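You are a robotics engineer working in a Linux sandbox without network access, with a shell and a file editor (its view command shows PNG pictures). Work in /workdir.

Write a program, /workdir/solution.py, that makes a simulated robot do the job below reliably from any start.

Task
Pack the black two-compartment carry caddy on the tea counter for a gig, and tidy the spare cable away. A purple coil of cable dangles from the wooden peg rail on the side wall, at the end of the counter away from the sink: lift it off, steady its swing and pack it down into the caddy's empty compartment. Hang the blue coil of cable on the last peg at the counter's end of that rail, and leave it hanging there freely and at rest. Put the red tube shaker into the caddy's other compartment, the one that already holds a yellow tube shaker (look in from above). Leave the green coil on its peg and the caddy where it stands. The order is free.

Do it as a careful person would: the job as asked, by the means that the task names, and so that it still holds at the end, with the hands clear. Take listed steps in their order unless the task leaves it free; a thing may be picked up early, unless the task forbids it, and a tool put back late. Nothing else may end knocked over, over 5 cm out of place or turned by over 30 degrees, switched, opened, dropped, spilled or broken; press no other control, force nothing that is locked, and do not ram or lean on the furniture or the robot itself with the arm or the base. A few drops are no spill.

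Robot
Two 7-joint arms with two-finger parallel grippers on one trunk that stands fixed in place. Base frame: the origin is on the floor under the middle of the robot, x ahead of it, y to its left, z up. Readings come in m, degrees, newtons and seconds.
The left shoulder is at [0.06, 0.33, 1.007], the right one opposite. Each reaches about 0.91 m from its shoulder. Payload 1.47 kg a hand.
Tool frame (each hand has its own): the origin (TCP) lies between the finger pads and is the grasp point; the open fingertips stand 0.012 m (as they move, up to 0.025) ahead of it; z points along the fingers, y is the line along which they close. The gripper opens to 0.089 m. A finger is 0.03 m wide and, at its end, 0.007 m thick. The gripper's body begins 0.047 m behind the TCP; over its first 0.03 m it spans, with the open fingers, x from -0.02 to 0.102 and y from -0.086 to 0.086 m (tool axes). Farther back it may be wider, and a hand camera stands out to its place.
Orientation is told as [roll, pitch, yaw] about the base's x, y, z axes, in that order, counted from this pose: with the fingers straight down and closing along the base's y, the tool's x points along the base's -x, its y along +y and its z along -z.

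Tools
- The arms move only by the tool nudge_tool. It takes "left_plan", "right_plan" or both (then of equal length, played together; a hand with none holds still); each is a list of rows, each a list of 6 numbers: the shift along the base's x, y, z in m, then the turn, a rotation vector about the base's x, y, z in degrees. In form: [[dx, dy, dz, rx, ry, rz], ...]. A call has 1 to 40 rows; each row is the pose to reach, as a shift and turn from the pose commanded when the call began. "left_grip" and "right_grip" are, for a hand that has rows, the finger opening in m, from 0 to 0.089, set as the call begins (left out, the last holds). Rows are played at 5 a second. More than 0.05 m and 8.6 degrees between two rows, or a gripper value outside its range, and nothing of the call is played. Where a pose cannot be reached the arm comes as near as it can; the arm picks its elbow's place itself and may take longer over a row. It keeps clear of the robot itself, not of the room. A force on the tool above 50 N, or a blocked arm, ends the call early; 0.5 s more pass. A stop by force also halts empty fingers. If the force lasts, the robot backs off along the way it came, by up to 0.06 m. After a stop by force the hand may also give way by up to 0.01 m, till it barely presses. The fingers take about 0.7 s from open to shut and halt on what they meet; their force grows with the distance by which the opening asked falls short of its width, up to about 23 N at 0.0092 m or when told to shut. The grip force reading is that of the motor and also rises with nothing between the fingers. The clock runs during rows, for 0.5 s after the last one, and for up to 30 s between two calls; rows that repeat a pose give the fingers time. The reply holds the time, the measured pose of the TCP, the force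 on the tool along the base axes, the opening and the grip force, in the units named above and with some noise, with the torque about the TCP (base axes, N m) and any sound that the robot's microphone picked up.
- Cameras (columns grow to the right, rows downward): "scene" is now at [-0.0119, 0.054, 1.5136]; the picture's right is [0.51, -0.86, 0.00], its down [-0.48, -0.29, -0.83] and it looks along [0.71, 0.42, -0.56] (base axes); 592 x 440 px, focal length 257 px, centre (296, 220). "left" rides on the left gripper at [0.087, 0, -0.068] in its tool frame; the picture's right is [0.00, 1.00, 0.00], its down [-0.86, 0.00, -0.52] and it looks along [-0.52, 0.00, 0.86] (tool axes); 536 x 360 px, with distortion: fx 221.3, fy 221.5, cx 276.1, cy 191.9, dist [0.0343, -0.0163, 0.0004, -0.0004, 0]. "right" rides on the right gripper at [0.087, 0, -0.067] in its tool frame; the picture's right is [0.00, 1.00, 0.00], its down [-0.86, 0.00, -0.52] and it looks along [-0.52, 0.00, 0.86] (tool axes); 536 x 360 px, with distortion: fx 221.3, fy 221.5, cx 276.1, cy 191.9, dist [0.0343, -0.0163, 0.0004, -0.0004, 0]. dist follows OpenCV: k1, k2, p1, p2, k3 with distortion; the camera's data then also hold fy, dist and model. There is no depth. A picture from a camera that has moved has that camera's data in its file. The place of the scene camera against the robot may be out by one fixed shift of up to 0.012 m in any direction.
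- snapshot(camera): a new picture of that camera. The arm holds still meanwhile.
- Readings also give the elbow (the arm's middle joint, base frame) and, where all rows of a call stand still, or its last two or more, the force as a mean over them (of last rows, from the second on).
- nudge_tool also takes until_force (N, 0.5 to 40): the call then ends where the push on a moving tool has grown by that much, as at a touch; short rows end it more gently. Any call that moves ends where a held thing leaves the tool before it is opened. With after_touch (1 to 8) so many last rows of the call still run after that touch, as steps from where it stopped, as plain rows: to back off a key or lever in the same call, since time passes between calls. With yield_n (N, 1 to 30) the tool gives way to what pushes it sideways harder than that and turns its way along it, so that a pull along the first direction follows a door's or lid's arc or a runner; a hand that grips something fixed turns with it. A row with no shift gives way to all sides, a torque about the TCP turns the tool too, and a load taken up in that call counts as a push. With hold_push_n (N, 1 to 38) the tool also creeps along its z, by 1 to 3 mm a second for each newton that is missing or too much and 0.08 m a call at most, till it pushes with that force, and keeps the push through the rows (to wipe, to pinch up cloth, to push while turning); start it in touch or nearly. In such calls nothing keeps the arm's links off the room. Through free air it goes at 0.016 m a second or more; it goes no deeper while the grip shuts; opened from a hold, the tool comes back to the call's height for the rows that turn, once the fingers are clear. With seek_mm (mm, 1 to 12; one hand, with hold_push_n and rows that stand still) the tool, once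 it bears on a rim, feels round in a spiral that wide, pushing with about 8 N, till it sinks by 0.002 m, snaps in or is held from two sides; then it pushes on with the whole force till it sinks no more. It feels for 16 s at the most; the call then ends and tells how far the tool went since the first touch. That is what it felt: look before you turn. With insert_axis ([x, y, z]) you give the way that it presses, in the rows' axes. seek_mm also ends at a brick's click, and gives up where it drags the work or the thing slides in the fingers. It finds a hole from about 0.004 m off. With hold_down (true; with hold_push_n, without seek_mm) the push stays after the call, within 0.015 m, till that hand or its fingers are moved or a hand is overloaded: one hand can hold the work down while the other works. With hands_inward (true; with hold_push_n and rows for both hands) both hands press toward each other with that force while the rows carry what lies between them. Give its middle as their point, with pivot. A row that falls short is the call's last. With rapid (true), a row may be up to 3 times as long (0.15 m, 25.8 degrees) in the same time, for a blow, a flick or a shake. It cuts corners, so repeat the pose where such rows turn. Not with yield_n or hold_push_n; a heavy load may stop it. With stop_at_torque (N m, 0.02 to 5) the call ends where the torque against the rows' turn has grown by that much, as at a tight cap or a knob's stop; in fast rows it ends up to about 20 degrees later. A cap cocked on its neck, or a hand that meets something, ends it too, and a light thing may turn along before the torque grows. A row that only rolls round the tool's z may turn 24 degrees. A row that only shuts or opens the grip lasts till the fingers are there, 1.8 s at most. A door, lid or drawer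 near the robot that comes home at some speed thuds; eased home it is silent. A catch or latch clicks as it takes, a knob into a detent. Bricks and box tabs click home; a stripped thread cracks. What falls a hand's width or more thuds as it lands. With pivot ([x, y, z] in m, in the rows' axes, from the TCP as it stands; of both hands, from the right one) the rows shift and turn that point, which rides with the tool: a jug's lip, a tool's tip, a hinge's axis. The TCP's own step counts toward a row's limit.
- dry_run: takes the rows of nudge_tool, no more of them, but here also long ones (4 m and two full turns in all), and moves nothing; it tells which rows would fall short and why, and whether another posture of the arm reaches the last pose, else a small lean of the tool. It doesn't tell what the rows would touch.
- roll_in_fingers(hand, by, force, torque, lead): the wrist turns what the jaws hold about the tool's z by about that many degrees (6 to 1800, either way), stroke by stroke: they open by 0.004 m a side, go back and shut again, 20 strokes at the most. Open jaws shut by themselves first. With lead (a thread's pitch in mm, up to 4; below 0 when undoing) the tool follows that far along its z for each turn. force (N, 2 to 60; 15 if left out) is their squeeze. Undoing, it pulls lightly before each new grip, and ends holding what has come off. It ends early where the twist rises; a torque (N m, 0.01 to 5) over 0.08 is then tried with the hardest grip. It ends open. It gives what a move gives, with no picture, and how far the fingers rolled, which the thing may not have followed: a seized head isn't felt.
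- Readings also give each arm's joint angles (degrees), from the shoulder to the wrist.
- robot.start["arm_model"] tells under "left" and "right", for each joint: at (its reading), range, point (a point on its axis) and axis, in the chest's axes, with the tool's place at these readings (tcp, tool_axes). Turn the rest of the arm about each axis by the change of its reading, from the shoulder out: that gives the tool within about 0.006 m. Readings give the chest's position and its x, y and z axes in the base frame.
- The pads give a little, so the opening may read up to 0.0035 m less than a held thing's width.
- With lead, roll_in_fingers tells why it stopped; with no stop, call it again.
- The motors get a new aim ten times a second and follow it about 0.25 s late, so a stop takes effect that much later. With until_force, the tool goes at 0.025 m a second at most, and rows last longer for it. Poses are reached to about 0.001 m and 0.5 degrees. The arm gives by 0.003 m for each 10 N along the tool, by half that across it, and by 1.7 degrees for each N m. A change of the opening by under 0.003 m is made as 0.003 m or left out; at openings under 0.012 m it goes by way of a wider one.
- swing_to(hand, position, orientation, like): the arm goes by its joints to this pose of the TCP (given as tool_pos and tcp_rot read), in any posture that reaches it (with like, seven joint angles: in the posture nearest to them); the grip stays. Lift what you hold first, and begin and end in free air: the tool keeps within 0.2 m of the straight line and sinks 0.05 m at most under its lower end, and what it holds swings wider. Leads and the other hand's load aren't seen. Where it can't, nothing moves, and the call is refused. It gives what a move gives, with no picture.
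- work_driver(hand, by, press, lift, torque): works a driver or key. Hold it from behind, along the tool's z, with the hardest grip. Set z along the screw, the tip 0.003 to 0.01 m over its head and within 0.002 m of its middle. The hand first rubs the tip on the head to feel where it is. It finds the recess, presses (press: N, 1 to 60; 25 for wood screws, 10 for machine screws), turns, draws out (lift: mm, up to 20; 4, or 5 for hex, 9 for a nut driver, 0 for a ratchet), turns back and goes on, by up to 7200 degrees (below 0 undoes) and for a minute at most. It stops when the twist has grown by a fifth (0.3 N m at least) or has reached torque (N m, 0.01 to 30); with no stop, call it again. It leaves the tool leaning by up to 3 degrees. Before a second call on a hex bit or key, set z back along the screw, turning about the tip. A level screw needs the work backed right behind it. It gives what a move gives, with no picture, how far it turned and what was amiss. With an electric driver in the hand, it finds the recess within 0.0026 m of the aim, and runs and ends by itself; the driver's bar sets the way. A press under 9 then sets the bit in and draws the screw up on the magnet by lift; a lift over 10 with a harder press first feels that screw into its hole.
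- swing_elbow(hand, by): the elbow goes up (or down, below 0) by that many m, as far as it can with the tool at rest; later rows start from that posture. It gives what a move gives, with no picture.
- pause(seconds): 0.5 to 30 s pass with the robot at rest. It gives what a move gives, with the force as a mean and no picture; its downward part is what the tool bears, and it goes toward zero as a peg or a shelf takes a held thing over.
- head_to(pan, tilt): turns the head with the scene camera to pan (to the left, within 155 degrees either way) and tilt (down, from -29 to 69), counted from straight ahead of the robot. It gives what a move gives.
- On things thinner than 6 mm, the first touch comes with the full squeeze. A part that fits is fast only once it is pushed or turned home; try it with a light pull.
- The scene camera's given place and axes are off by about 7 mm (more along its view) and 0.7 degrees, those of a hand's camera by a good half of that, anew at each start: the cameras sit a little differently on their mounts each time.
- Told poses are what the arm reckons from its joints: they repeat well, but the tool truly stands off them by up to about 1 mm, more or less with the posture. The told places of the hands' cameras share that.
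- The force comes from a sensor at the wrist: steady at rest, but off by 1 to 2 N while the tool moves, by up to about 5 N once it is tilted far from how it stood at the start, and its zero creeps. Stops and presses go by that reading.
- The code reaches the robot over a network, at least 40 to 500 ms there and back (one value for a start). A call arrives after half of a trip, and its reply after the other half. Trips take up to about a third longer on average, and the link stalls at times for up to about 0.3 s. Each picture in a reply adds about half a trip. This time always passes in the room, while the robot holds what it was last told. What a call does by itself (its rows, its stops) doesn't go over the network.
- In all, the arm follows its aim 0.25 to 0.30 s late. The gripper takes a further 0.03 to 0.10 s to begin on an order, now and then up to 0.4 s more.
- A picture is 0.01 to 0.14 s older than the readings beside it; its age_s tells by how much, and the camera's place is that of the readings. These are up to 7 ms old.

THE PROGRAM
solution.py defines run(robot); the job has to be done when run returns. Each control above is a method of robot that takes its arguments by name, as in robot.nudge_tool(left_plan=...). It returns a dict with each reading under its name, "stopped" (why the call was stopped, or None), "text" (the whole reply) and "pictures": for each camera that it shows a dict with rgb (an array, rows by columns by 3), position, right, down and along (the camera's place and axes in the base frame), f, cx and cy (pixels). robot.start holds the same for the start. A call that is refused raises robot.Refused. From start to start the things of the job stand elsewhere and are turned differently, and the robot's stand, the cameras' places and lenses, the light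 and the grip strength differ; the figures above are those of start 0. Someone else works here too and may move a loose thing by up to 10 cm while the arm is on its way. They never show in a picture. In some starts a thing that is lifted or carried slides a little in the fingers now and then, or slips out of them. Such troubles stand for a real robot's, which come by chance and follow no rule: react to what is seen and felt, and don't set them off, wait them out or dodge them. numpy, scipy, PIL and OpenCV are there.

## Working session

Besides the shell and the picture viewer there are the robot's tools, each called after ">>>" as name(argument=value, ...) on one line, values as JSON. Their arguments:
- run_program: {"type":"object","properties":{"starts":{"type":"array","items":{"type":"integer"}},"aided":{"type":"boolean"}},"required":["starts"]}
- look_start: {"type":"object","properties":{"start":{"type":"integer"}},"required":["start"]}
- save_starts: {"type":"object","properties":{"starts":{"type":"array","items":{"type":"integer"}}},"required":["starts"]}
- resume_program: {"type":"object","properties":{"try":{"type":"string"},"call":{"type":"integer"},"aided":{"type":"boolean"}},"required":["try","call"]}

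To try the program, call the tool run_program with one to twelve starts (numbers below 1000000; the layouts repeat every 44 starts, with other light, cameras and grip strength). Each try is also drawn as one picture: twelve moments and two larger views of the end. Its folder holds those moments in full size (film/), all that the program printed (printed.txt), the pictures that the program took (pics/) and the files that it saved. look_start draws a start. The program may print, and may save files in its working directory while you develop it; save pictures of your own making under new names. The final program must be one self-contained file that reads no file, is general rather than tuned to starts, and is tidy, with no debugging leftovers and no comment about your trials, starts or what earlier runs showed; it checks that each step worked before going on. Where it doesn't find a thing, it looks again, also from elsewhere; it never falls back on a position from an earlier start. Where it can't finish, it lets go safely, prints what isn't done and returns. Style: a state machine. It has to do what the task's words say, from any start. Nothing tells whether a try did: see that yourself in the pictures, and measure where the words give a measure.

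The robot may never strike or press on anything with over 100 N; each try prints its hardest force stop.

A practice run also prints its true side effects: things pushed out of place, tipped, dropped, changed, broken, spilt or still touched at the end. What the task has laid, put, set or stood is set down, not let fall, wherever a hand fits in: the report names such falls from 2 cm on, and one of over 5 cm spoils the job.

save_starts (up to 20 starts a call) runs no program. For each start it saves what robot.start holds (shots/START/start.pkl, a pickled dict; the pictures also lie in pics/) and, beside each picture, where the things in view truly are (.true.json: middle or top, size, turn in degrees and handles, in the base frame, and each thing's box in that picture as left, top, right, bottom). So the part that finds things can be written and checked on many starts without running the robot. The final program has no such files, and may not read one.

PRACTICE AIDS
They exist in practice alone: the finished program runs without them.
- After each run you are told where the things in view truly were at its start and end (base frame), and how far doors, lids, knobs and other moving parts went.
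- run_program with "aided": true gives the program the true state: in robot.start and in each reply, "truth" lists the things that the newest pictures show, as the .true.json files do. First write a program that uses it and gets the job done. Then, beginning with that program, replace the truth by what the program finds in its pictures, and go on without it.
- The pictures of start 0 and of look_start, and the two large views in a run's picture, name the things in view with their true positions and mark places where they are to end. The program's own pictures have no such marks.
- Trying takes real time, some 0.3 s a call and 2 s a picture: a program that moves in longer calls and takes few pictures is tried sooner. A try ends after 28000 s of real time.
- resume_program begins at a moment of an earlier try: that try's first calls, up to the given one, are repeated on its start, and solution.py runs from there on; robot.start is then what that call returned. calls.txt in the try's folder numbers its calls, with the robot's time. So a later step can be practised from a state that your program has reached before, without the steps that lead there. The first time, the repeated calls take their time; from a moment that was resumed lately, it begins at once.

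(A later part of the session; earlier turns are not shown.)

```bash
cd /workdir; cat dev/p7_job.py
```

```text
# ------------------------------------------------------- the state machine

GOALS = {"purple": "the purple coil isn't packed in the caddy's empty compartment",
         "blue": "the blue coil doesn't hang on the last peg",
         "red": "the red shaker isn't in the yellow shaker's compartment"}
WIDTHS = {"purple": (0.012, 0.042), "blue": (0.012, 0.042), "red": (0.036, 0.056)}
MOST_TRIES, MOST_TROUBLES = 16, 30
LEEWAYS = (0, 0, 0.003, 0.006)      # by how much the margins are cut as the search for a way grows more thorough

# Outlooks in the room's frame: the point to look at, the direction to look from, and the distance.
OVER_THE_END = ([0.32, -0.14, 0.95], [-0.45, -0.1, 1], 0.4)
BEFORE_THE_RAIL = ([0, 0.04, HUNG_HEIGHT], [-0.1, -1, 0.2], 0.33)
FURTHER_OUTLOOKS = [([0.35, -0.6, 0.95], [-0.4, -0.4, 1], 0.42), ([0.35, -0.2, 0.95], [-0.8, 0.3, 1], 0.36)]


class Job:
    """Each state is a method that does one step, checks it, and gives the next state."""

    def __init__(self, robot):
        self.body = Body(robot)
        self.scene = None
        self.views = [self.body.view(camera, picture) for camera, picture in robot.start["pictures"].items()]
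        self.hand = None            # the hand at work
        self.name = None            # the thing at work
        self.grasp = None           # the tool's pose in that thing's frame
        self.sequel = ()            # postures in which the arm can bring the thing to its place
        self.spurned = []           # where the fingers had a poor hold on it
        self.looks = None           # its pose in the tool's frame as the hand's camera, with its own error, sees it
        self.effort = 0             # how hard ways are searched for
        self.holding = False
        self.laden = 0.0            # the upward force on the tool while it bore the thing above its place
        self.aside = None           # the hand for which the thing is set down within easy reach; None: it goes to its goal
        self.way_in = self.way_out = None
        self.tries = dict.fromkeys(GOALS, 0)
        self.setbacks = 0           # troubles since the thing at work was taken
        self.troubles = 0
        self.inspected = False

    def run(self):
        state = self.orient
        while state:
            try:
                state = state()
            except Stuck as trouble:
                print(f"{state.__name__} ({self.name}): {trouble}")
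                self.troubles += 1
                state = self.recover if self.troubles < MOST_TROUBLES else self.give_up

    # ---- helpers

    def work_zone(self):
        return Obstacles([box(self.scene.room, [-0.15, -0.7, 0.85], [0.55, SIDE_WALL, 1.55])])

    def in_the_way(self, hand):
        balls = self.body.balls(hand, 0, 0)
        return self.work_zone().gap(balls[None, :, :3], balls[:, 3])[0] < 0

    def obstacles(self, hand, without=None, counter=True, parked=False):
        """What this hand has to keep clear of; with parked, as it will be once the other arm is out of the way."""
        other = HANDS[hand == "left"]
        balls = () if parked and self.in_the_way(other) else self.body.balls(other, 0.02, 0.02)
        return self.scene.obstacles(Obstacles(trunk(self.body.chest), balls, LEEWAYS[self.effort]), without, counter)

    def planner(self, hand, without=None, counter=True):
        return Planner(self.body.arms[hand], self.obstacles(hand, without, counter, True), hand_balls(COIL_OPENING), self.effort > 0)

    def go(self, job, without=None, load=()):
        """Takes the hand at work to the start of one of the job's ways, with no more effort than that needs."""
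        try:
            for self.effort in range(len(LEEWAYS)):
                choices = job(self.hand, self.grasp)
                if self.planner(self.hand, without).price(choices, 500) < 3 + 3 * self.effort:
                    break
            self.way_in, self.way_out = self.body.travel(self.hand, choices, self.obstacles(self.hand, without), load)
        finally:
            self.effort = 0

    def employ(self, hand):
        """Makes this hand the one at work, and parks the other if it is in the way."""
        other, self.hand = HANDS[hand == "left"], hand
        if self.in_the_way(other):
            obstacles = self.obstacles(other)
            try:
                self.body.travel(other, parkings(Planner(self.body.arms[other], obstacles, ()), self.work_zone()), obstacles)
            except Stuck as trouble:
                print(f"parking the {other} arm: {trouble}")

    def look_from(self, target, towards, distance):
        """Views of a place in the room from a hand's camera, if one can get there, and from the head."""
        room, offers = self.scene.room, []
        across = np.cross(towards, X if abs(towards[2]) > 0.7 else Z)
        for hand in HANDS:
            planner = self.planner(hand)
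            choices = vantages(planner, self.body.cameras[hand], apply(room, target), room[:3, :3] @ towards,
                               room[:3, :3] @ across, distance)
            offers.append((planner.price(choices) + np.linalg.norm(planner.arm.shoulder - apply(room, [0.2, -0.2, 1.1]))
                           + 0.5 * (self.hand not in (None, hand)), hand, choices))
        price, hand, choices = min(offers, key=lambda offer: offer[0])
        views = []
        if np.isfinite(price):
            self.employ(hand)
            self.body.travel(hand, choices, self.obstacles(hand))
            if self.body.opening(hand) < MAX_OPENING - 0.01:
                self.body.grip(hand, MAX_OPENING)
            views.append(self.body.view(hand))
        self.body.face(apply(room, [0.2, -0.25, 1.1]))
        return views + [self.body.view("scene")]

    def over_the_caddy(self):
        middle = [0.25, -0.45, 0.97]
        if self.scene.caddy is not None:
            middle = apply(np.linalg.inv(self.scene.room) @ self.scene.caddy, 0.06 * Z)
        return middle, [-0.15, 0, 1], 0.42

    def grasps(self, final):
        """The grasps that may be tried on the thing at work, the better ones first, and what each costs.

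        A shaker fits into the caddy only in a steep grasp at its top; the others serve to bring it nearer.
        """
        if self.name in COILS:
            lead = 0.0105 if abs(self.scene.things[self.name][2, 2]) > 0.9 else 0.02
            grasps = [(coil_grasp(tilt, flip, lead), 0.003 * abs(tilt)) for tilt in range(-45, 46, 15) for flip in (1, -1)]
            edge_on = [ramp(-(grasp @ self.body.cameras["left"])[2, 3], 0.06, 0.01) for grasp, _ in grasps]
            grasps = [(grasp, cost + 0.5 * share) for (grasp, cost), share in zip(grasps, edge_on)]
        else:
            tilts, holds = (0, 10, 20, 30, 45), [(0.018, 0, 0), (0.005, 0, 0.4)]
            if not final:
                tilts += (55, 65, 75, 88)
                holds += [(0.035, 0, 0.1), (0.06, 0, 0.3), (0.02, 0.01, 0.5), (0.008, 0.01, 0.7)]
            grasps = [(shaker_grasp(tilt, flip, depth, short), 0.004 * tilt + cost)
                      for tilt in tilts for flip in (1, -1)[:1 + bool(tilt)] for depth, short, cost in holds
                      if depth * np.cos(np.radians(tilt)) + SHAKER_RADIUS * np.sin(np.radians(tilt)) - short < 0.04]
        return sorted(grasps, key=lambda offer: offer[1])

    def takings(self, hand, grasp):
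        thing = self.scene.things[self.name]
        if self.scene.hangs(self.name):
            choices = unhooking(self.planner(hand, self.name), self.scene.room, thing, grasp)
        else:
            choices = lifting(self.planner(hand, self.name, False), self.name, thing, grasp)
        for spot in self.spurned:
            choices.costs += 2 * (np.linalg.norm(choices.ways[:, choices.work, :3, 3] - spot, axis=1) < 0.017)
        choices.sequel = self.sequel
        return choices

    def landings(self, hand, grasp, aside):
        scene, planner = self.scene, self.planner(hand, self.name, not aside)
        if aside:
            origin = (self.body.tool(hand) if self.holding else scene.things[self.name])[:3, 3]
            places, costs = scene.free_places(self.name, planner.obstacles, origin, self.body.arms[aside].shoulder)
            options = [setting(planner, self.name, places, costs, grasp)]
            if self.holding and self.name in COILS and not any(scene.hangs(name) for name in COILS):
                options.append(hanging(planner, scene.room, grasp))
            return Choices([(choices.ways, choices.costs) for choices in options], 2)
        if self.name == "blue":
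            return hanging(planner, scene.room, grasp)
        if self.name == "purple":
            return packing(planner, scene.caddy, grasp)
        return stowing(planner, *scene.shaker_places(), grasp)

    def best_offer(self, *jobs, final=True):
        """The cost, the hand and the grasp with which all the jobs (hand and grasp to choices) are best done."""
        best = np.inf, None, None
        for hand in sorted(HANDS, key=lambda hand: hand != self.hand):
            planner = self.planner(hand, self.name)
            for grasp, cost in self.grasps(final):
                cost += 0.5 * (hand != self.hand)
                for job in jobs:
                    cost += planner.price(job(hand, grasp)) if cost + 0.15 < best[0] else np.inf
                if cost < best[0]:
                    best = cost, hand, grasp
        return best

    def best_course(self):
        """A hand and a grasp; and, if the thing had better be brought nearer first, the hand that is to take it from there."""
        to_goal = partial(self.landings, aside=None)
        cost, hand, grasp = self.best_offer(self.takings, to_goal)
        print("   plan", self.name, hand, round(cost, 2), self.effort)
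        if cost > 2:
            least, placer, _ = self.best_offer(to_goal)
            if least + 1 < cost:
                detour, *first = self.best_offer(self.takings, partial(self.landings, aside=placer), final=False)
                print("   detour", round(least, 2), round(detour, 2), first[0], placer)
                if least + min(detour, 1 + 0.3 * detour) + 0.3 * self.tries[self.name] + 0.7 < cost:
                    return *first, placer
        return hand, grasp, None

    def has_hold(self):
        return within(self.body.opening(self.hand), WIDTHS[self.name])

    def move(self, target, step=0.02, force=8):
        """A short move near things that must not meet any."""
        stopped = self.body.move(self.hand, target, step, until_force=force)
        if stopped:
            raise Stuck(stopped)

    def back_out(self):
        """Opens the fingers and leaves the thing by the way they came."""
        self.body.grip(self.hand, COIL_OPENING if self.name in COILS else SHAKER_OPENING)
        for target in self.way_in[-2::-1]:
            self.body.move(self.hand, target, 0.015)

    def draw_back(self, way):
        """Takes the open hand out; a coil whose weight comes along on a finger is stood down again before it goes on."""
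        body, hand, snags = self.body, self.hand, 0
        while way:
            height = body.tool(hand)[2, 3]
            self.move(way.pop(0), 0.012)
            print("   out", round(body.force(hand)[2] - self.laden, 1), body.opening(hand))
            if self.name in COILS and body.force(hand)[2] < self.laden + 0.45 * COIL_WEIGHT and snags < 4:
                here, snags = body.tool(hand), snags + 1
                body.move(hand, shifted(here, (min(height - here[2, 3], 0) - 0.008) * Z), 0.005, until_force=5)
                way = [moved(body.tool(hand)[None], back=back)[0] for back in (0.035, 0.07)]

    def look_in_hand(self, expected):
        """The pose in the tool's frame, near the expected one, in which the hand's camera sees the held thing; or None."""
        view, tool = self.scene.prepare([self.body.view(self.hand)])[0], self.body.tool(self.hand)
        found = trace_coil(view, self.name, tool @ expected) if self.name in COILS else trace_shaker(view, tool @ expected, tool)
        return None if found is None else np.linalg.inv(tool) @ found

    def has_slid(self):
        """Looks whether the thing has moved in the fingers, and corrects the grasp if so."""
        before = np.linalg.inv(self.grasp) if self.looks is None else self.looks
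        after = self.look_in_hand(before)
        if after is None:
            print("   in hand: not seen")
            return False
        shift, spin = difference(before, after)
        print("   in hand", np.round(1000 * shift), np.round(spin))
        if np.linalg.norm(shift) < (0.014 if self.name in COILS else 0.009) and np.linalg.norm(spin) < 9:
            return False
        self.grasp, self.looks = self.grasp @ before @ np.linalg.inv(after), after
        return True

    # ---- states

    def orient(self):
        """Finds the room from where the robot stands, turning the head if the first pictures don't do."""
        room, share = find_room(self.views)
        for pan in (0, 45, -45, 90, -90):
            if share > 0.5:
                break
            self.body.call("head_to", pan=pan, tilt=30)
            self.views.append(self.body.view("scene"))
            room, share = find_room(self.views)
        if share < 0.4:
            print("the counter and the peg rail weren't found")
            return self.finish
        self.scene = Scene(room)
        return self.survey

    def survey(self):
        """Looks over the counter and into the caddy from above, and from further places while something is missing."""
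        scene = self.scene
        views = self.look_from(*OVER_THE_END)
        scene.room = find_room(self.views + views, scene.room)[0]
        scene.find_caddy(scene.prepare(self.views + views))
        outlook = self.over_the_caddy()
        scene.caddy = scene.yellow = None
        views += self.look_from(*outlook)
        for towards in ([-0.3, 0.6, 1], [-0.3, -0.6, 1], [-0.7, 0, 1], None):
            scene.room = find_room(self.views + views, scene.room)[0]
            scene.find_fixtures(views)
            if scene.yellow is not None or towards is None:
                break
            views += self.look_from(self.over_the_caddy()[0], towards, 0.4)
        scene.update(views, GOALS)
        for view in views:
            if view.camera == "scene":
                scene.follow_caddy(view)
        self.views += views
        return self.choose

    def search(self):
        """Looks for the thing at work from several places."""
        outlooks = [OVER_THE_END, self.over_the_caddy(), *FURTHER_OUTLOOKS]
        if self.name in COILS:
            outlooks.insert(0 if self.name == "purple" else 2, BEFORE_THE_RAIL)
        views = []
        self.tries[self.name] += 1
        for outlook in outlooks:
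            views += self.look_from(*outlook)
            self.scene.update(views, [self.name])
            if self.scene.things[self.name] is not None:
                return self.choose
        print(f"the {self.name} thing wasn't found")
        self.tries[self.name] = MOST_TRIES
        return self.choose

    def choose(self):
        """Takes up the next part of the job that is open and can be done."""
        scene = self.scene
        for name in GOALS:
            blocked = scene.hangs("purple") if name == "blue" else scene.yellow is None
            if not scene.is_done(name) and not blocked and self.tries[name] < MOST_TRIES:
                self.name, self.inspected = name, False
                return self.search if scene.things[name] is None else self.plan
        self.name = None
        return self.finish if self.inspected else self.inspect

    def plan(self):
        """Chooses a hand and a grasp, searching harder while there is none."""
        self.tries[self.name] += 1
        self.sequel, self.spurned = (), []
        for self.effort in range(3):
            hand, grasp, self.aside = self.best_course()
            if hand:
                postures, _, costs = self.planner(hand, self.name).entries(self.landings(hand, grasp, self.aside), 200)
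                self.grasp, self.sequel, self.effort = grasp, postures[costs < costs.min(initial=99) + 0.6], 0
                self.employ(hand)
                return self.approach
        print(f"no arm reaches the {self.name} thing with a grasp that is of use")
        self.effort = 0
        self.tries[self.name] += MOST_TRIES // 3
        if self.tries[self.name] < MOST_TRIES:
            self.scene.things[self.name] = None
        return self.choose

    def approach(self):
        """Goes in front of the thing and looks again, until it is seen where the way leads."""
        body, hand, scene = self.body, self.hand, self.scene
        body.grip(hand, COIL_OPENING if self.name in COILS else SHAKER_OPENING)
        for _ in range(4):
            before = scene.things[self.name]
            self.go(self.takings)
            scene.update([body.view(hand)], GOALS, self.name)
            after = scene.things[self.name]
            if after is None or not alike(before, after):
                print("   approach: moved", after is not None and np.round(1000 * (after - before)[:3, 3]))
                return self.choose
            shift = after[:3, 3] - before[:3, 3]
            print("   approach", np.round(1000 * shift))
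            if np.linalg.norm(shift) < 0.004:
                self.way_in, self.way_out = moved(self.way_in, shift), moved(self.way_out, shift)
                return self.take
        raise Stuck("the thing isn't seen twice in the same place")

    def take(self):
        """Brings the fingers round the thing, shuts them and lifts it clear; a poor pinch is tried anew further along."""
        body, hand, thing = self.body, self.hand, self.scene.things[self.name]
        try:
            for target in self.way_in[1:]:
                self.move(target, 0.012, 4)
            there = Sighting(self.scene.prepare([body.view(hand)]), self.scene.shapes[self.name], thing)
            print("   there", round(there.fit, 2), round(there.shown, 2))
            if there.fit < -0.3:
                raise Stuck("the thing isn't seen between the fingers")
            body.grip(hand, 0)
            print("   width", body.opening(hand))
            if not self.has_hold():
                raise Stuck(f"the fingers shut to {body.opening(hand):.3f} m")
        except Stuck:
            self.back_out()
            raise
        if self.name in COILS and not self.scene.hangs(self.name) and len(self.spurned) < 3 and body.opening(hand) > COIL_SEATED:
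            self.spurned.append(self.way_in[-1, :3, 3])
            self.back_out()
            return self.approach
        if self.name == "red":
            meant = self.way_in[-1] @ np.linalg.inv(self.grasp)
            axes = frame(thing[:3, 2] * np.sign(thing[:3, 2] @ meant[:3, 2]), meant[:3, 0])
            self.grasp = np.linalg.inv(pose(thing[:3, 3], axes)) @ self.way_in[-1]
            self.grasp[:3, 3] -= self.grasp[:3, 1] * (self.grasp[:3, 1] @ self.grasp[:3, 3])
        self.looks = self.look_in_hand(np.linalg.inv(self.grasp))
        self.holding, self.setbacks, self.scene.things[self.name] = True, 0, None
        for target in self.way_out:
            self.move(target, 0.012, 15)
        return self.steady

    def steady(self):
        """Holds still until the load is quiet, and checks that it is in the fingers."""
        for _ in range(5):
            before = self.body.force(self.hand)
            self.body.call("pause", seconds=1.0)
            if np.linalg.norm(self.body.force(self.hand) - before) < 0.6:
                break
        if not self.has_hold():
            raise Stuck("the fingers are empty after the lift")
        self.has_slid()
        if self.name != "blue":
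            self.scene.follow_caddy(self.body.view("scene"))
        return self.carry

    def carry(self):
        """Takes the thing above its place, and looks again how it lies in the fingers."""
        for _ in range(4):
            self.go(partial(self.landings, aside=self.aside), self.name, thing_balls(self.name, np.linalg.inv(self.grasp)))
            if not self.has_hold():
                raise Stuck("the fingers are empty after the carry")
            if not self.has_slid():
                break
        return self.lower

    def lower(self):
        """Brings the thing down until its place bears it, or as far as the hand fits in."""
        body, hand, seat = self.body, self.hand, self.way_in[-1]
        short, self.laden = 0, body.force(hand)[2]
        if self.name != "blue" and not self.aside:
            short = underside(self.name, seat @ np.linalg.inv(self.grasp)) - COUNTER_TOP - CADDY_FLOOR
        lowest, passed = seat[2, 3] - (0.025 if short < 0.007 else 0), [self.way_in[0]]
        try:
            for target in self.way_in[1:-1]:
                stopped = body.move(hand, target, 0.015, until_force=4)
                if np.linalg.norm(difference(body.tool(hand), target)[0]) > 0.012:
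                    raise Stuck(stopped or "the arm falls short of the place")
                passed.append(target)
            last = np.inf
            for _ in range(3):
                here = body.tool(hand)
                touched = body.move(hand, shifted(here, (lowest - here[2, 3]) * Z), 0.005, until_force=3)
                above = body.tool(hand)[2, 3] - seat[2, 3]
                print("   lower", bool(touched), round(above, 4), round(short, 3), body.force(hand))
                if not self.has_hold():
                    raise Stuck("the fingers are empty on the way down")
                if not touched and short < 0.007:
                    raise Stuck("nothing bears the thing where its place was seen")
                if above < 0.008 or (above < 0.03 and above + short < 0.045 and last - above < 0.003):
                    return self.release
                last = above
            raise Stuck(f"the thing is stopped {above:.3f} m above its place")
        except Stuck:
            for target in passed[::-1]:
                body.move(hand, target, 0.015)
            raise

    def release(self):
        """Lets go, draws back, and looks where the thing has come to rest."""
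        body, hand, scene = self.body, self.hand, self.scene
        place = scene.things[self.name] = body.tool(hand) @ np.linalg.inv(self.grasp)
        if self.name != "blue" and not self.aside:
            scene.things[self.name] = shifted(place, (COUNTER_TOP + CADDY_FLOOR - underside(self.name, place)) * Z)
        offset = body.tool(hand)[:3, 3] - self.way_in[-1, :3, 3]
        way = np.array([body.tool(hand)] + [shifted(target, offset * 0.5 ** i) for i, target in enumerate(self.way_out)])
        least = max(COIL_RELEASE, body.opening(hand) + 0.016) if self.name in COILS else SHAKER_RELEASE
        obstacles = self.obstacles(hand, self.name, False)
        body.grip(hand, max((opening for opening in least + np.arange(0, 0.021, 0.004)
                             if obstacles.gap_along(way[None], hand_balls(opening))[0] > 0.006), default=least))
        self.holding = False
        self.draw_back(list(way[1:]))
        for _ in range(5):
            before = scene.things[self.name]
            body.call("pause", seconds=1.3)
            scene.update([body.view(hand)], [self.name], self.name)
            after = scene.things[self.name]
            print("   rest", after is not None and np.round(1000 * (after - before)[:3, 3]), scene.is_done(self.name))
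            if after is None or np.linalg.norm((after - before)[:3, 3]) < 0.003:
                break
        return self.choose

    def recover(self):
        """After trouble: goes on with what is still held, else looks afresh where things are."""
        if self.scene is None or self.hand is None:
            return self.orient if self.scene is None else self.survey
        if self.holding and self.has_hold():
            self.tries[self.name] += 1
            self.setbacks += 1
            if self.setbacks % 2 == 0:
                self.aside = None if self.aside else self.hand
            return self.steady if self.setbacks < 8 else self.give_up
        self.holding = False
        if self.scene.caddy is None:
            return self.survey
        self.body.call("pause", seconds=2.0)
        self.scene.update([self.body.view(self.hand), self.body.view("scene")], GOALS, self.name)
        return self.choose

    def inspect(self):
        """Looks at the result from above the caddy, which also takes the hand clear of everything."""
        self.inspected = True
        views = self.look_from(*self.over_the_caddy())
        self.scene.follow_caddy(views[-1])
        self.scene.update(views, GOALS)
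        return self.choose

    def give_up(self):
        """Sets a held thing straight down where something bears it, lets go, and lifts the hand away."""
        body, hand = self.body, self.hand
        try:
            if self.holding and self.has_hold():
                here = body.tool(hand)
                if not body.move(hand, shifted(here, (COUNTER_TOP - here[2, 3]) * Z), 0.01, until_force=4):
                    raise Stuck("nothing bears the thing, so it stays in the hand")
                body.grip(hand, min(body.opening(hand) + 0.02, MAX_OPENING))
            if hand:
                body.move(hand, moved(body.tool(hand)[None], 0.02 * Z, back=0.08)[0], until_force=10)
        except Stuck as trouble:
            print(f"letting go: {trouble}")
        return self.finish

    def finish(self):
        """Tells what isn't done."""
        missing = [text for name, text in GOALS.items() if self.scene is None or not self.scene.is_done(name)]
        print("not done: " + "; ".join(missing) if missing else "done")


def run(robot):
    Job(robot).run()
```

```bash
cd /workdir; cat dev/p1_kin.py dev/p2_plan.py
```

```text
from functools import partial

import cv2
import numpy as np
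from scipy import ndimage, optimize
from scipy.spatial.transform import Rotation

X, Y, Z = np.eye(3)
TOOL_DOWN = np.diag([-1.0, 1.0, -1.0])


# ---------------------------------------------------------------- geometry

def unit(v):
    v = np.asarray(v, float)
    return v / np.maximum(np.linalg.norm(v, axis=-1, keepdims=True), 1e-12)


def turn(axis, degrees):
    """Rotation matrix (or a stack of them) about one axis."""
    x, y, z = unit(axis)
    k = np.array([[0, -z, y], [z, 0, -x], [-y, x, 0]])
    a = np.radians(np.asarray(degrees, float))[..., None, None]
    return np.eye(3) + np.sin(a) * k + (1 - np.cos(a)) * (k @ k)


def pose(position=(0, 0, 0), rotation=np.eye(3)):
    t = np.eye(4)
    t[:3, :3], t[:3, 3] = rotation, position
    return t


def frame(z, x):
    """Axes with the given z, and with x as near to the given one as can be."""
    z = unit(z)
    x = unit(np.asarray(x, float) - z * np.dot(x, z))
    return np.column_stack([x, np.cross(z, x), z])


def shifted(t, by):
    return pose(t[:3, 3] + by, t[:3, :3])


def apply(t, points):
    return np.asarray(points, float) @ t[:3, :3].T + t[:3, 3]


def difference(a, b):
    """Shift and rotation vector (degrees) that lead from pose a to pose b."""
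    return b[:3, 3] - a[:3, 3], Rotation.from_matrix(b[:3, :3] @ a[:3, :3].T).as_rotvec(degrees=True)


def varied(base, changes):
    """Poses that are shifted and turned (degrees) from a base pose, in its own axes."""
    out = np.tile(np.eye(4), (len(changes), 1, 1))
    out[:, :3, 3], out[:, :3, :3] = changes[:, :3], Rotation.from_rotvec(changes[:, 3:], degrees=True).as_matrix()
    return base @ out


def between(a, b, step, angle):
    """Poses on the straight way from a (left out) to b."""
    shift, spin = difference(a, b)
    n = int(max(1, np.ceil(np.linalg.norm(shift) / step), np.ceil(np.linalg.norm(spin) / angle)))
    return [pose(a[:3, 3] + shift * s, Rotation.from_rotvec(spin * s, degrees=True).as_matrix() @ a[:3, :3])
            for s in np.arange(1, n + 1) / n]


def wrap(degrees):
    return (degrees + 180.0) % 360.0 - 180.0


# -------------------------------------------------------------- kinematics

class Arm:
    """Forward and inverse kinematics of one arm, from the robot's own arm model."""

    def __init__(self, name, model, chest):
        self.name = name
        self.limits = np.array(model["range"], float)
        points, axes = np.array(model["point"], float), unit(model["axis"])
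        tool = pose(model["tcp"], Rotation.from_matrix(np.array(model["tool_axes"]).T).as_matrix())
        for i, reading in enumerate(model["at"]):
            r = turn(axes[i], -reading)
            back = pose(points[i] - r @ points[i], r)
            points[i + 1:], axes[i + 1:] = apply(back, points[i + 1:]), axes[i + 1:] @ r.T
            tool = back @ tool
        self.mount = chest @ pose(points[1])
        self.axes = np.round(axes)
        self.points = (points - points[1]) * [1, 0, 1]
        self.tool = pose((tool[:3, 3] - points[1]) * [1, 0, 1], tool[:3, :3])
        self.side = self.axes[0, 2]
        self.bumps = []             # postures in which the arm was blocked

    @property
    def shoulder(self):
        return self.mount[:3, 3]

    def links(self, q):
        """Poses of the seven links and of the tool, for a stack of postures."""
        q = np.atleast_2d(q)
        out = np.empty((len(q), 8, 4, 4))
        t = self.mount
        step = np.tile(np.eye(4), (len(q), 1, 1))
        for i in range(7):
            r = turn(self.axes[i], q[:, i])
            step[:, :3, :3], step[:, :3, 3] = r, self.points[i] - r @ self.points[i]
            t = out[:, i] = t @ step
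        out[:, 7] = t @ self.tool
        return out

    def tool_at(self, q):
        return self.links(q)[0, 7]

    def elbow(self, links):
        return links[:, 3, :3, :3] @ self.points[3] + links[:, 3, :3, 3]

    def jacobian(self, links):
        axes = np.einsum("nkij,kj->nki", links[:, :7, :3, :3], self.axes)
        points = np.einsum("nkij,kj->nki", links[:, :7, :3, :3], self.points) + links[:, :7, :3, 3]
        arms = links[:, 7:, :3, 3] - points
        return np.concatenate([np.cross(axes, arms), axes], axis=2).transpose(0, 2, 1)

    def slack(self, q):
        """Degrees that are left to the nearest joint limit."""
        return np.minimum(q - self.limits[:, 0], self.limits[:, 1] - q).min(axis=-1)

    def lameness(self, q):
        """Degrees to the nearest posture in which some small move of the tool takes a large one of the joints."""
        shoulder, wrist = (np.hypot(q[:, bend], 0.5 * (np.abs(q[:, roll]) - 90)) for bend, roll in ((1, 2), (5, 4)))
        return np.minimum(np.minimum(shoulder, wrist), np.hypot(q[:, 1], q[:, 5]))

    def reserve(self, targets, elbow):
        """How much farther than these tool poses the arm reaches with its elbow at this angle."""
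        span = np.linalg.norm(self.points[3] + turn(self.axes[3], elbow) @ (self.points[5] - self.points[3]))
        wrist = (self.points[5] - self.tool[:3, 3]) @ self.tool[:3, :3]
        shoulder = np.einsum("...ji,...j->...i", targets[..., :3, :3], self.shoulder - targets[..., :3, 3])
        return span - np.hypot(np.linalg.norm(shoulder[..., :2], axis=-1) - np.linalg.norm(wrist[:2]), shoulder[..., 2] - wrist[2])

    def postures(self, targets, spacing=8.0):
        """All postures for a stack of tool poses, the last joint being sampled; and whose they are."""
        targets = np.linalg.inv(self.mount) @ np.reshape(targets, (-1, 4, 4))
        rolls = np.arange(-168.0, 169.0, spacing)
        owner, q7 = np.repeat(np.arange(len(targets)), len(rolls)), np.tile(rolls, len(targets))
        r6 = targets[owner, :3, :3] @ self.tool[:3, :3].T @ turn(self.axes[6], -q7)
        wrist = targets[owner, :3, 3] + r6 @ (self.points[5] - self.tool[:3, 3])
        upper, fore = self.points[3], self.points[5] - self.points[3]
        span = np.linalg.norm(wrist, axis=1)
        a, b = upper @ fore, upper @ np.cross(self.axes[3], fore)
        cosine = (span ** 2 - upper @ upper - fore @ fore) / (2 * np.hypot(a, b))
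        ok = np.abs(cosine) < 1
        owner, q7, r6, wrist, cosine = owner[ok], q7[ok], r6[ok], wrist[ok], cosine[ok]
        found = []
        for bend in (1, -1):
            q4 = np.degrees(np.arctan2(b, a) + bend * np.arccos(cosine)) % 360
            r4 = turn(self.axes[3], q4)
            u0, u = unit(upper + r4 @ fore), unit(wrist)
            v0, axis5, axis6 = np.cross(Y, u0), r4 @ self.axes[4], r6 @ self.axes[5]
            along = np.sum(axis6 * u, axis=1)
            across = axis6 - along[:, None] * u
            lean = -np.sum(axis5 * u0, axis=1) * along / (np.sum(axis5 * v0, axis=1) * np.linalg.norm(across, axis=1) + 1e-12)
            for swivel in (1, -1):
                sine = swivel * np.sqrt(np.maximum(1 - lean ** 2, 0))
                v = lean[:, None] * unit(across) + sine[:, None] * np.cross(u, unit(across))
                r3 = np.stack([u, v, np.cross(u, v)], axis=2) @ np.stack([u0, v0, np.cross(u0, v0)], axis=1)
                r56 = (r3 @ r4).transpose(0, 2, 1) @ r6
                q5 = np.degrees(np.arctan2(-r56[:, 0, 1], r56[:, 1, 1])) * self.axes[4, 2]
                q6 = np.degrees(np.arctan2(-r56[:, 2, 0], r56[:, 2, 2])) * self.axes[5, 1]
                for s in (1, -1):
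                    q1 = np.degrees(np.arctan2(s * r3[:, 1, 2], s * r3[:, 0, 2])) * self.axes[0, 2]
                    q2 = np.degrees(s * np.arccos(np.clip(r3[:, 2, 2], -1, 1))) * self.axes[1, 1]
                    q3 = np.degrees(np.arctan2(s * r3[:, 2, 1], -s * r3[:, 2, 0])) * self.axes[2, 2]
                    q = np.column_stack([q1, q2, q3, q4, q5, q6, q7])
                    ok = (np.abs(lean) < 1) & (self.slack(q) > 6)
                    found.append((q[ok], owner[ok]))
        return np.concatenate([f[0] for f in found]), np.concatenate([f[1] for f in found])

    def follow(self, q, targets, tries=5):
        """The postures nearest to q that reach the target poses, and what is missing (m)."""
        q = np.array(np.atleast_2d(q), float)
        targets = np.broadcast_to(targets, (len(q), 4, 4))
        for attempt in range(tries + 1):
            links = self.links(q)
            spin = Rotation.from_matrix(targets[:, :3, :3] @ links[:, 7, :3, :3].transpose(0, 2, 1)).as_rotvec()
            error = np.hstack([targets[:, :3, 3] - links[:, 7, :3, 3], 0.3 * spin])
            missing = np.linalg.norm(error, axis=1)
            if attempt == tries or missing.max() < 2e-4:
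                return q, missing
            j = self.jacobian(links) * np.array([1, 1, 1, 0.3, 0.3, 0.3])[:, None]
            jt = j.transpose(0, 2, 1)
            q += np.clip(np.degrees(jt @ np.linalg.solve(j @ jt + 1e-4 * np.eye(6), error[..., None]))[..., 0], -12, 12)


# --------------------------------------------------------------- clearance

# Balls that wrap the right arm (link, x, y, z, radius) with all joints at zero; the left one mirrors it.
ARM_BALLS = np.array([
    [0, 0, 0, -0.2, 0.06], [0, 0, 0, -0.1, 0.06], [0, 0, 0, 0, 0.06],
    [1, 0, 0.068, 0, 0.058], [1, 0, 0.063, 0.055, 0.061], [1, 0, 0.064, 0.104, 0.059], [1, 0, 0.004, 0.112, 0.057],
    [2, 0, 0, 0.18, 0.05], [2, 0.006, 0.009, 0.232, 0.053], [2, 0.02, 0.021, 0.272, 0.052], [2, 0.045, 0.022, 0.294, 0.051],
    [3, 0.05, -0.018, 0.293, 0.048], [3, 0.051, -0.069, 0.294, 0.051], [3, 0.016, -0.062, 0.332, 0.058],
    [3, -0.018, -0.057, 0.373, 0.057], [3, -0.026, -0.008, 0.368, 0.055], [3, -0.024, 0, 0.432, 0.052],
    [4, -0.025, 0, 0.494, 0.048], [4, -0.025, -0.036, 0.543, 0.047], [4, -0.025, -0.052, 0.588, 0.044],
    [4, -0.025, -0.052, 0.634, 0.045],
    [5, -0.03, 0.016, 0.636, 0.051], [5, -0.093, 0, 0.634, 0.049], [5, -0.067, 0.008, 0.661, 0.048], [5, -0.099, 0, 0.686, 0.046]])
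MOVING, UPPER_ARM, FOREARM, WRIST = slice(3, None), slice(11), slice(15, 19), slice(19, None)
MAX_OPENING = 0.089
STRETCHED = 33.0            # the elbow's angle below which the arm is too near to straight
ARM_ROOM = 0.015            # least distance from the arm's links to anything, on the way
ARM_SQUEEZE = 0.005         # the same where the fingers work, if there is no better way
ARM_COMFORT = 0.05
HAND_ROOM = 0.018           # least distance from the hand and its load to anything, on the way


def fingertip(opening):
    """How far the fingertips stand ahead of the grasp point."""
    return 0.012 + 0.013 * (1 - (opening / MAX_OPENING) ** 2)


def hand_balls(opening, tips=True):
    """Balls (x, y, z, radius) that wrap the gripper and its camera, in the tool's frame."""
    tip, half = fingertip(opening), opening / 2
    balls = [[0, 0, -0.16, 0.04], [0.087, 0, -0.078, 0.022], [0.055, 0, -0.1, 0.014],
             [-0.036, 0, -0.097, 0.024], [0, 0, -0.067, 0.021]]
    for s in (1, -1):
        balls += [[0, s * 0.044, -0.16, 0.014], [0, s * 0.017, -0.125, 0.036], [0, s * 0.024, -0.095, 0.029],
                  [0, s * 0.032, -0.067, 0.021], [0, s * (half + 0.029), tip - 0.074, 0.015],
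                  [0, s * (half + 0.014), tip - 0.052, 0.015]]
        balls += [[x, s * (half + 0.004), tip - back, 0.007]
                  for x in (-0.009, 0.009) for back in ((0.006, 0.02, 0.034) if tips else (0.034,))]
    return np.array(balls)


def carried(tools, balls):
    """Centres of balls that ride on a stack of poses."""
    return balls[:, :3] @ tools[:, :3, :3].transpose(0, 2, 1) + tools[:, None, :3, 3]


def box(place, low, high, rounding=0.0):
    """An obstacle: the box between two corners in the frame place, with rounded upright edges."""
    low, high = np.array(low, float), np.array(high, float)
    return place @ pose((low + high) / 2), (high - low) / 2, rounding


class Obstacles:
    """Boxes and balls to keep clear of; all of them count as smaller by the leeway."""

    def __init__(self, boxes, balls=(), leeway=0.0):
        self.boxes, self.leeway = boxes, leeway
        self.balls = np.array(balls, np.float32).reshape(-1, 4)

    def gap(self, centres, radii, enough=0.08):
        """Least free distance of each set of balls; centres is sets x balls x 3."""
        if not len(centres):
            return np.zeros(0)
        points = np.ascontiguousarray(centres.reshape(-1, 3).T, np.float32)
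        low, high = points.min(axis=1), points.max(axis=1)
        reach = enough + radii.max()
        distance = np.full(points.shape[1], reach, np.float32)
        for place, half, rounding in self.boxes:
            extent = np.abs(place[:3, :3]) @ half + reach
            if (place[:3, 3] - extent > high).any() or (place[:3, 3] + extent < low).any():
                continue
            inward = place[:3, :3].T
            d = np.abs(inward.astype(np.float32) @ points - (inward @ place[:3, 3:]).astype(np.float32))
            d -= (half - [rounding, rounding, 0]).astype(np.float32)[:, None]
            a, b = np.maximum(d[0], 0), np.maximum(d[1], 0)
            side = np.sqrt(a * a + b * b) + np.minimum(np.maximum(d[0], d[1]), 0) - np.float32(rounding)
            a, b = np.maximum(side, 0), np.maximum(d[2], 0)
            np.minimum(distance, np.sqrt(a * a + b * b) + np.minimum(np.maximum(side, d[2]), 0), out=distance)
        for ball in self.balls:
            if (ball[:3] - ball[3] - reach < high).all() and (ball[:3] + ball[3] + reach > low).all():
                d = points - ball[:3, None]
                np.minimum(distance, np.sqrt(d[0] * d[0] + d[1] * d[1] + d[2] * d[2]) - ball[3], out=distance)
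        return np.minimum((distance.reshape(len(centres), -1) - radii).min(axis=1) + self.leeway, enough)

    def gap_along(self, ways, balls):
        """Least free distance of balls that ride along each way (a stack of equally many poses)."""
        if not len(ways):
            return np.zeros(0)
        tools = np.concatenate([ways[:, :1]] + [blend(ways[:, i], ways[:, i + 1], 0.015, 6)
                                                for i in range(ways.shape[1] - 1)], axis=1)
        return self.gap(carried(tools.reshape(-1, 4, 4), balls), balls[:, 3]).reshape(len(ways), -1).min(axis=1)


def blend(starts, ends, step, angle):
    """Equally many poses on each of the straight ways from starts (left out) to ends."""
    shift = ends[:, :3, 3] - starts[:, :3, 3]
    spin = Rotation.from_matrix(ends[:, :3, :3] @ starts[:, :3, :3].transpose(0, 2, 1)).as_rotvec()
    n = int(np.ceil(max(np.linalg.norm(shift, axis=1).max() / step,
                        np.degrees(np.linalg.norm(spin, axis=1).max()) / angle, 1)))
    share = (np.arange(1, n + 1) / n)[None, :, None]
    out = np.tile(np.eye(4), (len(starts), n, 1, 1))
    turns = Rotation.from_rotvec((spin[:, None] * share).reshape(-1, 3)).as_matrix().reshape(len(starts), n, 3, 3)
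    out[:, :, :3, :3] = turns @ starts[:, None, :3, :3]
    out[:, :, :3, 3] = starts[:, None, :3, 3] + shift[:, None] * share
    return out


def arm_centres(arm, links):
    own = links[:, ARM_BALLS[:, 0].astype(int)]
< truncated lines 301-308 >
... - others[1]).min(axis=1) - radius)
    return least


# ---------------------------------------------------------------- planning

class Choices:
    """The cheapest of some ways, from parts of ways and their costs.

    A way is a short row of tool poses that begins in free air, leads to where the fingers work (pose number work),
    and leaves again. The sequel holds postures that the arm has to get to afterwards.
    """

    def __init__(self, parts, work=0, most=120):
        ways, costs = (np.concatenate(column) for column in zip(*parts))
        best = np.argsort(costs)[:min(most, np.isfinite(costs).sum())]
        self.ways, self.costs, self.work, self.sequel = ways[best], costs[best], work, ()

    def cost(self, which, q, ease):
        """What these ways cost when they are begun in these postures."""
        onward = np.linalg.norm(q[:, None] - self.sequel, axis=2).min(axis=1) / 120 if len(self.sequel) else 0
        return self.costs[which] + discomfort(ease) + onward


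class Route:
    """Steps (tool poses, and rises of the elbow), the posture at their end, and the least ease and gap on the way."""

    def __init__(self, q, steps=(), length=0.0, ease=1.0, gap=1.0):
        self.q, self.steps, self.length, self.ease, self.gap, self.uses = q, steps, length, ease, gap, 0
        self.cost = length + 0.7 * discomfort(ease) + 0.5 * discomfort(gap)

    def then(self, step, q, length, ease, gap):
        return Route(q, (*self.steps, step), self.length + length, min(self.ease, ease), min(self.gap, gap))


class Planner:
    """Finds moves of one arm that keep clear of the room.

    The robot follows a straight move of the tool with the least motion of its joints, and it can swing
    its elbow up or down in between. Both are played through here before they are asked for.
    """

    def __init__(self, arm, obstacles, hand, thorough=False):
        self.arm, self.obstacles, self.hand, self.thorough = arm, obstacles, hand, thorough
        self.random = np.random.default_rng(0)

    def scatter(self, poses, costs, spread, copies):
        """Poses and their costs; for a thorough search also copies that are off by up to the spread, in their own axes."""
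        which = np.repeat(np.arange(len(poses)), copies * self.thorough)
        changes = np.random.default_rng(0).uniform(-1, 1, (len(which), 6))
        costs = np.broadcast_to(costs, len(poses))
        return (np.concatenate([poses, varied(poses[which], changes * spread)]),
                np.concatenate([costs, costs[which] + np.mean(changes ** 2, axis=1)]))

    def gaps(self, ways, balls):
        """Least free distance of balls that ride along each way; below zero also where the way is out of reach."""
        gap = np.where(self.arm.reserve(ways, STRETCHED).min(axis=1) > 0.002, 1.0, -1.0)
        for part in [ways[:, i:i + 1] for i in range(ways.shape[1])] + [ways] * (ways.shape[1] > 1):
            gap[gap > 0] = np.minimum(gap[gap > 0], self.obstacles.gap_along(part[gap > 0], balls))
        return gap

    def ease(self, links, q):
        """How freely the arm stands, in m: the least of its distances and of its joints' reserves."""
        centres, radii = arm_centres(self.arm, links), ARM_BALLS[:, 4]
        ease = np.minimum(self.obstacles.gap(centres[:, MOVING], radii[MOVING]), 0.003 * (self.arm.slack(q) - 3))
        ease = np.minimum(ease, np.minimum(ARM_ROOM + 0.002 * (q[:, 3] - STRETCHED), 0.004 * self.arm.lameness(q)))
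        for bump in self.arm.bumps:
            ease = np.minimum(ease, 0.001 * np.linalg.norm((q - bump)[:, :5], axis=1))
        coarse = self.hand[self.hand[:, 3] > 0.01]
        upper, fore, wrist = ((centres[:, part], radii[part]) for part in (UPPER_ARM, FOREARM, WRIST))
        hand = carried(links[:, 7], coarse), coarse[:, 3]
        return np.min([ease, apart(upper, wrist) - 0.008, apart(upper, hand) - 0.008, apart(fore, hand)], axis=0)

    def glide(self, q, ends, with_hand):
        """Plays straight moves through: the postures at their ends, the arm's ease and the hand's gap."""
        tools = blend(self.arm.links(q)[:, 7], ends, 0.03, 6)
        trail, lost = [], np.zeros(len(q), bool)
        for i in range(tools.shape[1]):
            after, missing = self.arm.follow(q, tools[:, i], 2)
            lost |= (missing > 0.002) | (np.abs(after - q).max(axis=1) > 16)
            q = after
            trail.append(q)
        ease, gap = np.full(len(q), -1.0), np.full(len(q), 1.0)
        trail = np.stack(trail, axis=1)
        lost |= (self.arm.slack(trail).min(axis=1) < 6) | (trail[:, :, 3].min(axis=1) < STRETCHED - 3)
        if not lost.all():
            trail = trail[~lost].reshape(-1, 7)
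            links = self.arm.links(trail)
            ease[~lost] = self.ease(links, trail).reshape(-1, tools.shape[1]).min(axis=1)
            if with_hand:
                gaps = self.obstacles.gap(carried(links[:, 7], self.hand), self.hand[:, 3])
                gap[~lost] = gaps.reshape(-1, tools.shape[1]).min(axis=1)
        return q, ease, gap

    def swivel(self, q, wanted):
        """Plays a swing of the elbow towards the wanted postures through: postures, rise and ease."""
        first, links = q, self.arm.links(q)
        tools, heights = links[:, 7], self.arm.elbow(links)[:, 2]
        ease, going, sense = np.full(len(q), 1.0), np.ones(len(q), bool), None
        for _ in range(16):
            free = np.linalg.svd(self.arm.jacobian(links))[2][:, -1]
            due = np.sum(free * (wanted - q), axis=1)
            after = self.arm.follow(q + 6 * np.sign(due)[:, None] * free, tools, 1)[0]
            next_links = self.arm.links(after)
            rise = self.arm.elbow(next_links)[:, 2] - self.arm.elbow(links)[:, 2]
            sense = np.sign(rise) if sense is None else sense
            going &= (np.abs(due) > 5) & (rise * sense > 0.002) & (self.arm.slack(after) > 8)
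            if not going.any():
                break
            q = np.where(going[:, None], after, q)
            links = np.where(going[:, None, None, None], next_links, links)
            ease[going] = np.minimum(ease[going], self.ease(links[going], q[going]))
        rise = self.arm.elbow(links)[:, 2] - heights
        worth = np.abs(rise) > 0.012
        return np.where(worth[:, None], q, first), np.where(worth, rise, 0), np.where(worth, ease, 1.0)

    def through(self, q, ways):
        """The arm's ease along each way, begun in posture q at its first pose."""
        ease = self.ease(self.arm.links(q), q)
        for i in range(1, ways.shape[1]):
            q, part, _ = self.glide(q, ways[:, i], False)
            ease = np.minimum(ease, part)
        return ease

    def entries(self, choices, most=60):
        """Postures from which the arm can run through the ways: postures, whose they are, and their costs."""
        ways = choices.ways
        q, owner = self.arm.postures(ways[:, 0])
        keep = q[:, 3] > STRETCHED
        q, owner = q[keep], owner[keep]
        for i in range(1, ways.shape[1]):
            keep = np.isin(owner, self.arm.postures(ways[:, i], 12.0)[1])
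            q, owner = q[keep], owner[keep]
        if len(q):
            ease = self.ease(self.arm.links(q), q)
            rank = choices.cost(owner, q, ease) + 0.5 * self.random.random(len(q))
            keep = [i for i in np.argsort(rank) if ease[i] > ARM_ROOM][:most]
            q, owner = q[keep], owner[keep]
        if not len(q):
            return q, owner, np.zeros(0)
        ease = self.through(q, ways[owner])
        keep = ease > ARM_SQUEEZE
        return q[keep], owner[keep], choices.cost(owner, q, ease)[keep]

    def price(self, choices, most=60):
        """The cost of the best way that the arm can take at all."""
        return min(self.entries(choices, most)[2], default=np.inf) if len(choices.costs) else np.inf

    def step_over(self, q0, choices):
        """A route of one short step, if some way begins close by and is nearly as good as any."""
        here, ways = self.arm.tool_at(q0), choices.ways
        far = np.array([np.linalg.norm(shift) + np.linalg.norm(spin) / 300
                        for shift, spin in (difference(here, way[0]) for way in ways)])
        near = np.flatnonzero(far < 0.09)
        if not len(near):
            return None
        q, ease, gap = self.glide(np.tile(q0, (len(near), 1)), ways[near, 0], True)
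        ease = np.minimum(ease, self.through(q, ways[near]))
        cost = np.where((ease > 0.8 * ARM_SQUEEZE) & (gap > 0.005), choices.cost(near, q, ease) + 8 * far[near], np.inf)
        which = near[np.argmin(cost)]
        return ([ways[which, 0]], which) if cost.min() < min(self.price(choices), 20) + 1.2 else None

    def route(self, q0, choices, rounds=45, width=60):
        """Steps that lead from posture q0 to the start of one of the ways, and which way that is.

        A tree of routes grows towards the postures in which the ways can be begun, and strays more from round to round.
        """
        short = self.step_over(q0, choices)
        if short:
            return short
        goals, owner, price = self.entries(choices, 500)
        if not len(goals):
            return None
        needs, random = self.needs(q0, 1, 0.002), self.random
        price = price + np.linalg.norm(goals - q0, axis=1) / 200
        tree, best = [Route(q0)], (np.inf, None, None)
        tree += filter(None, self.swing(tree * 12, q0 + random.normal(0, 40, (12, 7)), needs))
        for attempt in range(rounds):
            pick = np.argmin(price - random.gumbel(0, 0.15 + 0.02 * attempt, (width, len(goals))), axis=1)
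            left = np.linalg.norm(np.array([route.q for route in tree]) - goals[pick, None], axis=2) / 100
            promise = left + [0.6 * route.cost + 0.015 * route.uses for route in tree] - random.gumbel(0, 0.1, left.shape)
            parents = [tree[i] for i in np.argmin(promise, axis=1)]
            last = random.random(width) < (0.5 if attempt else 0.2)
            wanted, ends = self.aims(parents, goals[pick], choices.ways[owner[pick], 0], last, min(0.5 + 0.1 * attempt, 2))
            grown = self.extend(parents, ends, needs)
            alive = [i for i, route in enumerate(grown) if route]
            if not alive:
                continue
            grown = [grown[i] for i in alive]
            grown += self.swing(grown, wanted[alive], needs)
            tree += filter(None, grown)
            arrived = [(route, owner[pick[i]]) for route, i in zip(grown, 2 * alive) if route and last[i]]
            if arrived:
                q, which = np.array([route.q for route, _ in arrived]), np.array([way for _, way in arrived])
                ease = self.through(q, choices.ways[which])
                costs = np.where(ease > ARM_SQUEEZE, choices.cost(which, q, ease) + [route.cost for route, _ in arrived], np.inf)
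                i = np.argmin(costs)
                best = min(best, (costs[i], arrived[i][0].steps, which[i]), key=lambda found: found[0])
            if best[0] < price.min() + 0.4 + 0.1 * attempt or (best[1] and attempt >= 16):
                break
        return best[1] and (list(best[1]), best[2])

    def aims(self, routes, goals, starts, last, spread):
        """For each route, a posture and a tool pose to go on to: the goal's if it is the last step, else ones on the way."""
        q, n = np.array([route.q for route in routes]), len(routes)
        share, scale = self.random.uniform(0.2, 0.7, (n, 1)), spread * self.random.random((n, 1))
        wanted = q + (goals - q) * share + scale * self.random.normal(0, 25, q.shape)
        here, ends = self.arm.links(q)[:, 7, :3, 3], self.arm.links(wanted)[:, 7]
        line = here + (starts[:, :3, 3] - here) * share
        ends[:, :3, 3] = (line + self.random.random((n, 1)) ** 2 * (ends[:, :3, 3] - line)
                          + scale * self.random.normal(0.04 * Z, 0.1, line.shape))
        return np.where(last[:, None], goals, wanted), np.where(last[:, None, None], starts, ends)

    def extend(self, routes, ends, needs):
        """The routes with a straight move added; None for those that don't keep clear."""
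        q = np.array([route.q for route in routes])
        after, ease, gap = self.glide(q, ends, True)
        lengths = (np.linalg.norm(ends[:, :3, 3] - self.arm.links(q)[:, 7, :3, 3], axis=1)
                   + np.linalg.norm(after - q, axis=1) / 400 + 0.05)
        for route in routes:
            route.uses += 1
        return [route.then(ends[i], after[i], lengths[i], ease[i], gap[i]) if ease[i] > needs[0] and gap[i] > needs[1] else None
                for i, route in enumerate(routes)]

    def swing(self, routes, wanted, needs):
        """The routes with a swing of the elbow added; None for those where it is of no use or doesn't keep clear."""
        q, rise, ease = self.swivel(np.array([route.q for route in routes]), wanted)
        return [route.then(float(rise[i]), q[i], 0.12, ease[i], 1.0) if rise[i] and ease[i] > needs[0] else None
                for i, route in enumerate(routes)]

    def needs(self, q, share, leeway):
        """The ease and the gap that a move from this posture has to keep: the usual ones, or nearly what it has now."""
        links = self.arm.links(q)
        gap = self.obstacles.gap(carried(links[:, 7], self.hand), self.hand[:, 3])[0]
        return min(share * ARM_ROOM, self.ease(links, q[None])[0] - leeway), min(share * HAND_ROOM, gap - leeway)

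    def escape(self, q0):
        """The end of a short straight move that takes the hand out of a tight place, or None."""
        here, count = self.arm.tool_at(q0), 160
        spins = Rotation.from_rotvec(self.random.normal(0, 8, (count, 3)) * self.random.random((count, 1)), degrees=True)
        shifts = 0.08 * unit(unit(Z - here[:3, 2]) + self.random.normal(0, 0.6, (count, 3)))
        ends = np.array([pose(here[:3, 3] + shift, spin @ here[:3, :3]) for shift, spin in zip(shifts, spins.as_matrix())])
        _, ease, gap = self.glide(np.tile(q0, (count, 1)), ends, True)
        need_ease, need_gap = self.needs(q0, 1, 0.003)
        room = self.obstacles.gap(carried(ends, self.hand), self.hand[:, 3]) + gap + np.minimum(ease, 0.03)
        ok = (ease > need_ease) & (gap > need_gap)
        return ends[np.argmax(np.where(ok, room, -1))] if ok.any() else None

    def holds(self, q, steps, way):
        """Whether the tool steps of a route, up to the next swing of the elbow, keep clear from posture q."""
        (need_ease, need_gap), q = self.needs(q, 0.7, 0.004), q[None]
        for step in steps:
            if isinstance(step, float):
                return True
            q, ease, gap = self.glide(q, step[None], True)
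            if ease[0] < need_ease or gap[0] < need_gap:
                return False
        return self.through(q, way[None])[0] > 0.6 * ARM_SQUEEZE


def discomfort(distance):
    return 1.5 * (1 - np.clip(distance / ARM_COMFORT, 0, 1)) ** 2 + 2 * (1 - np.clip(distance / ARM_ROOM, 0, 1))
```

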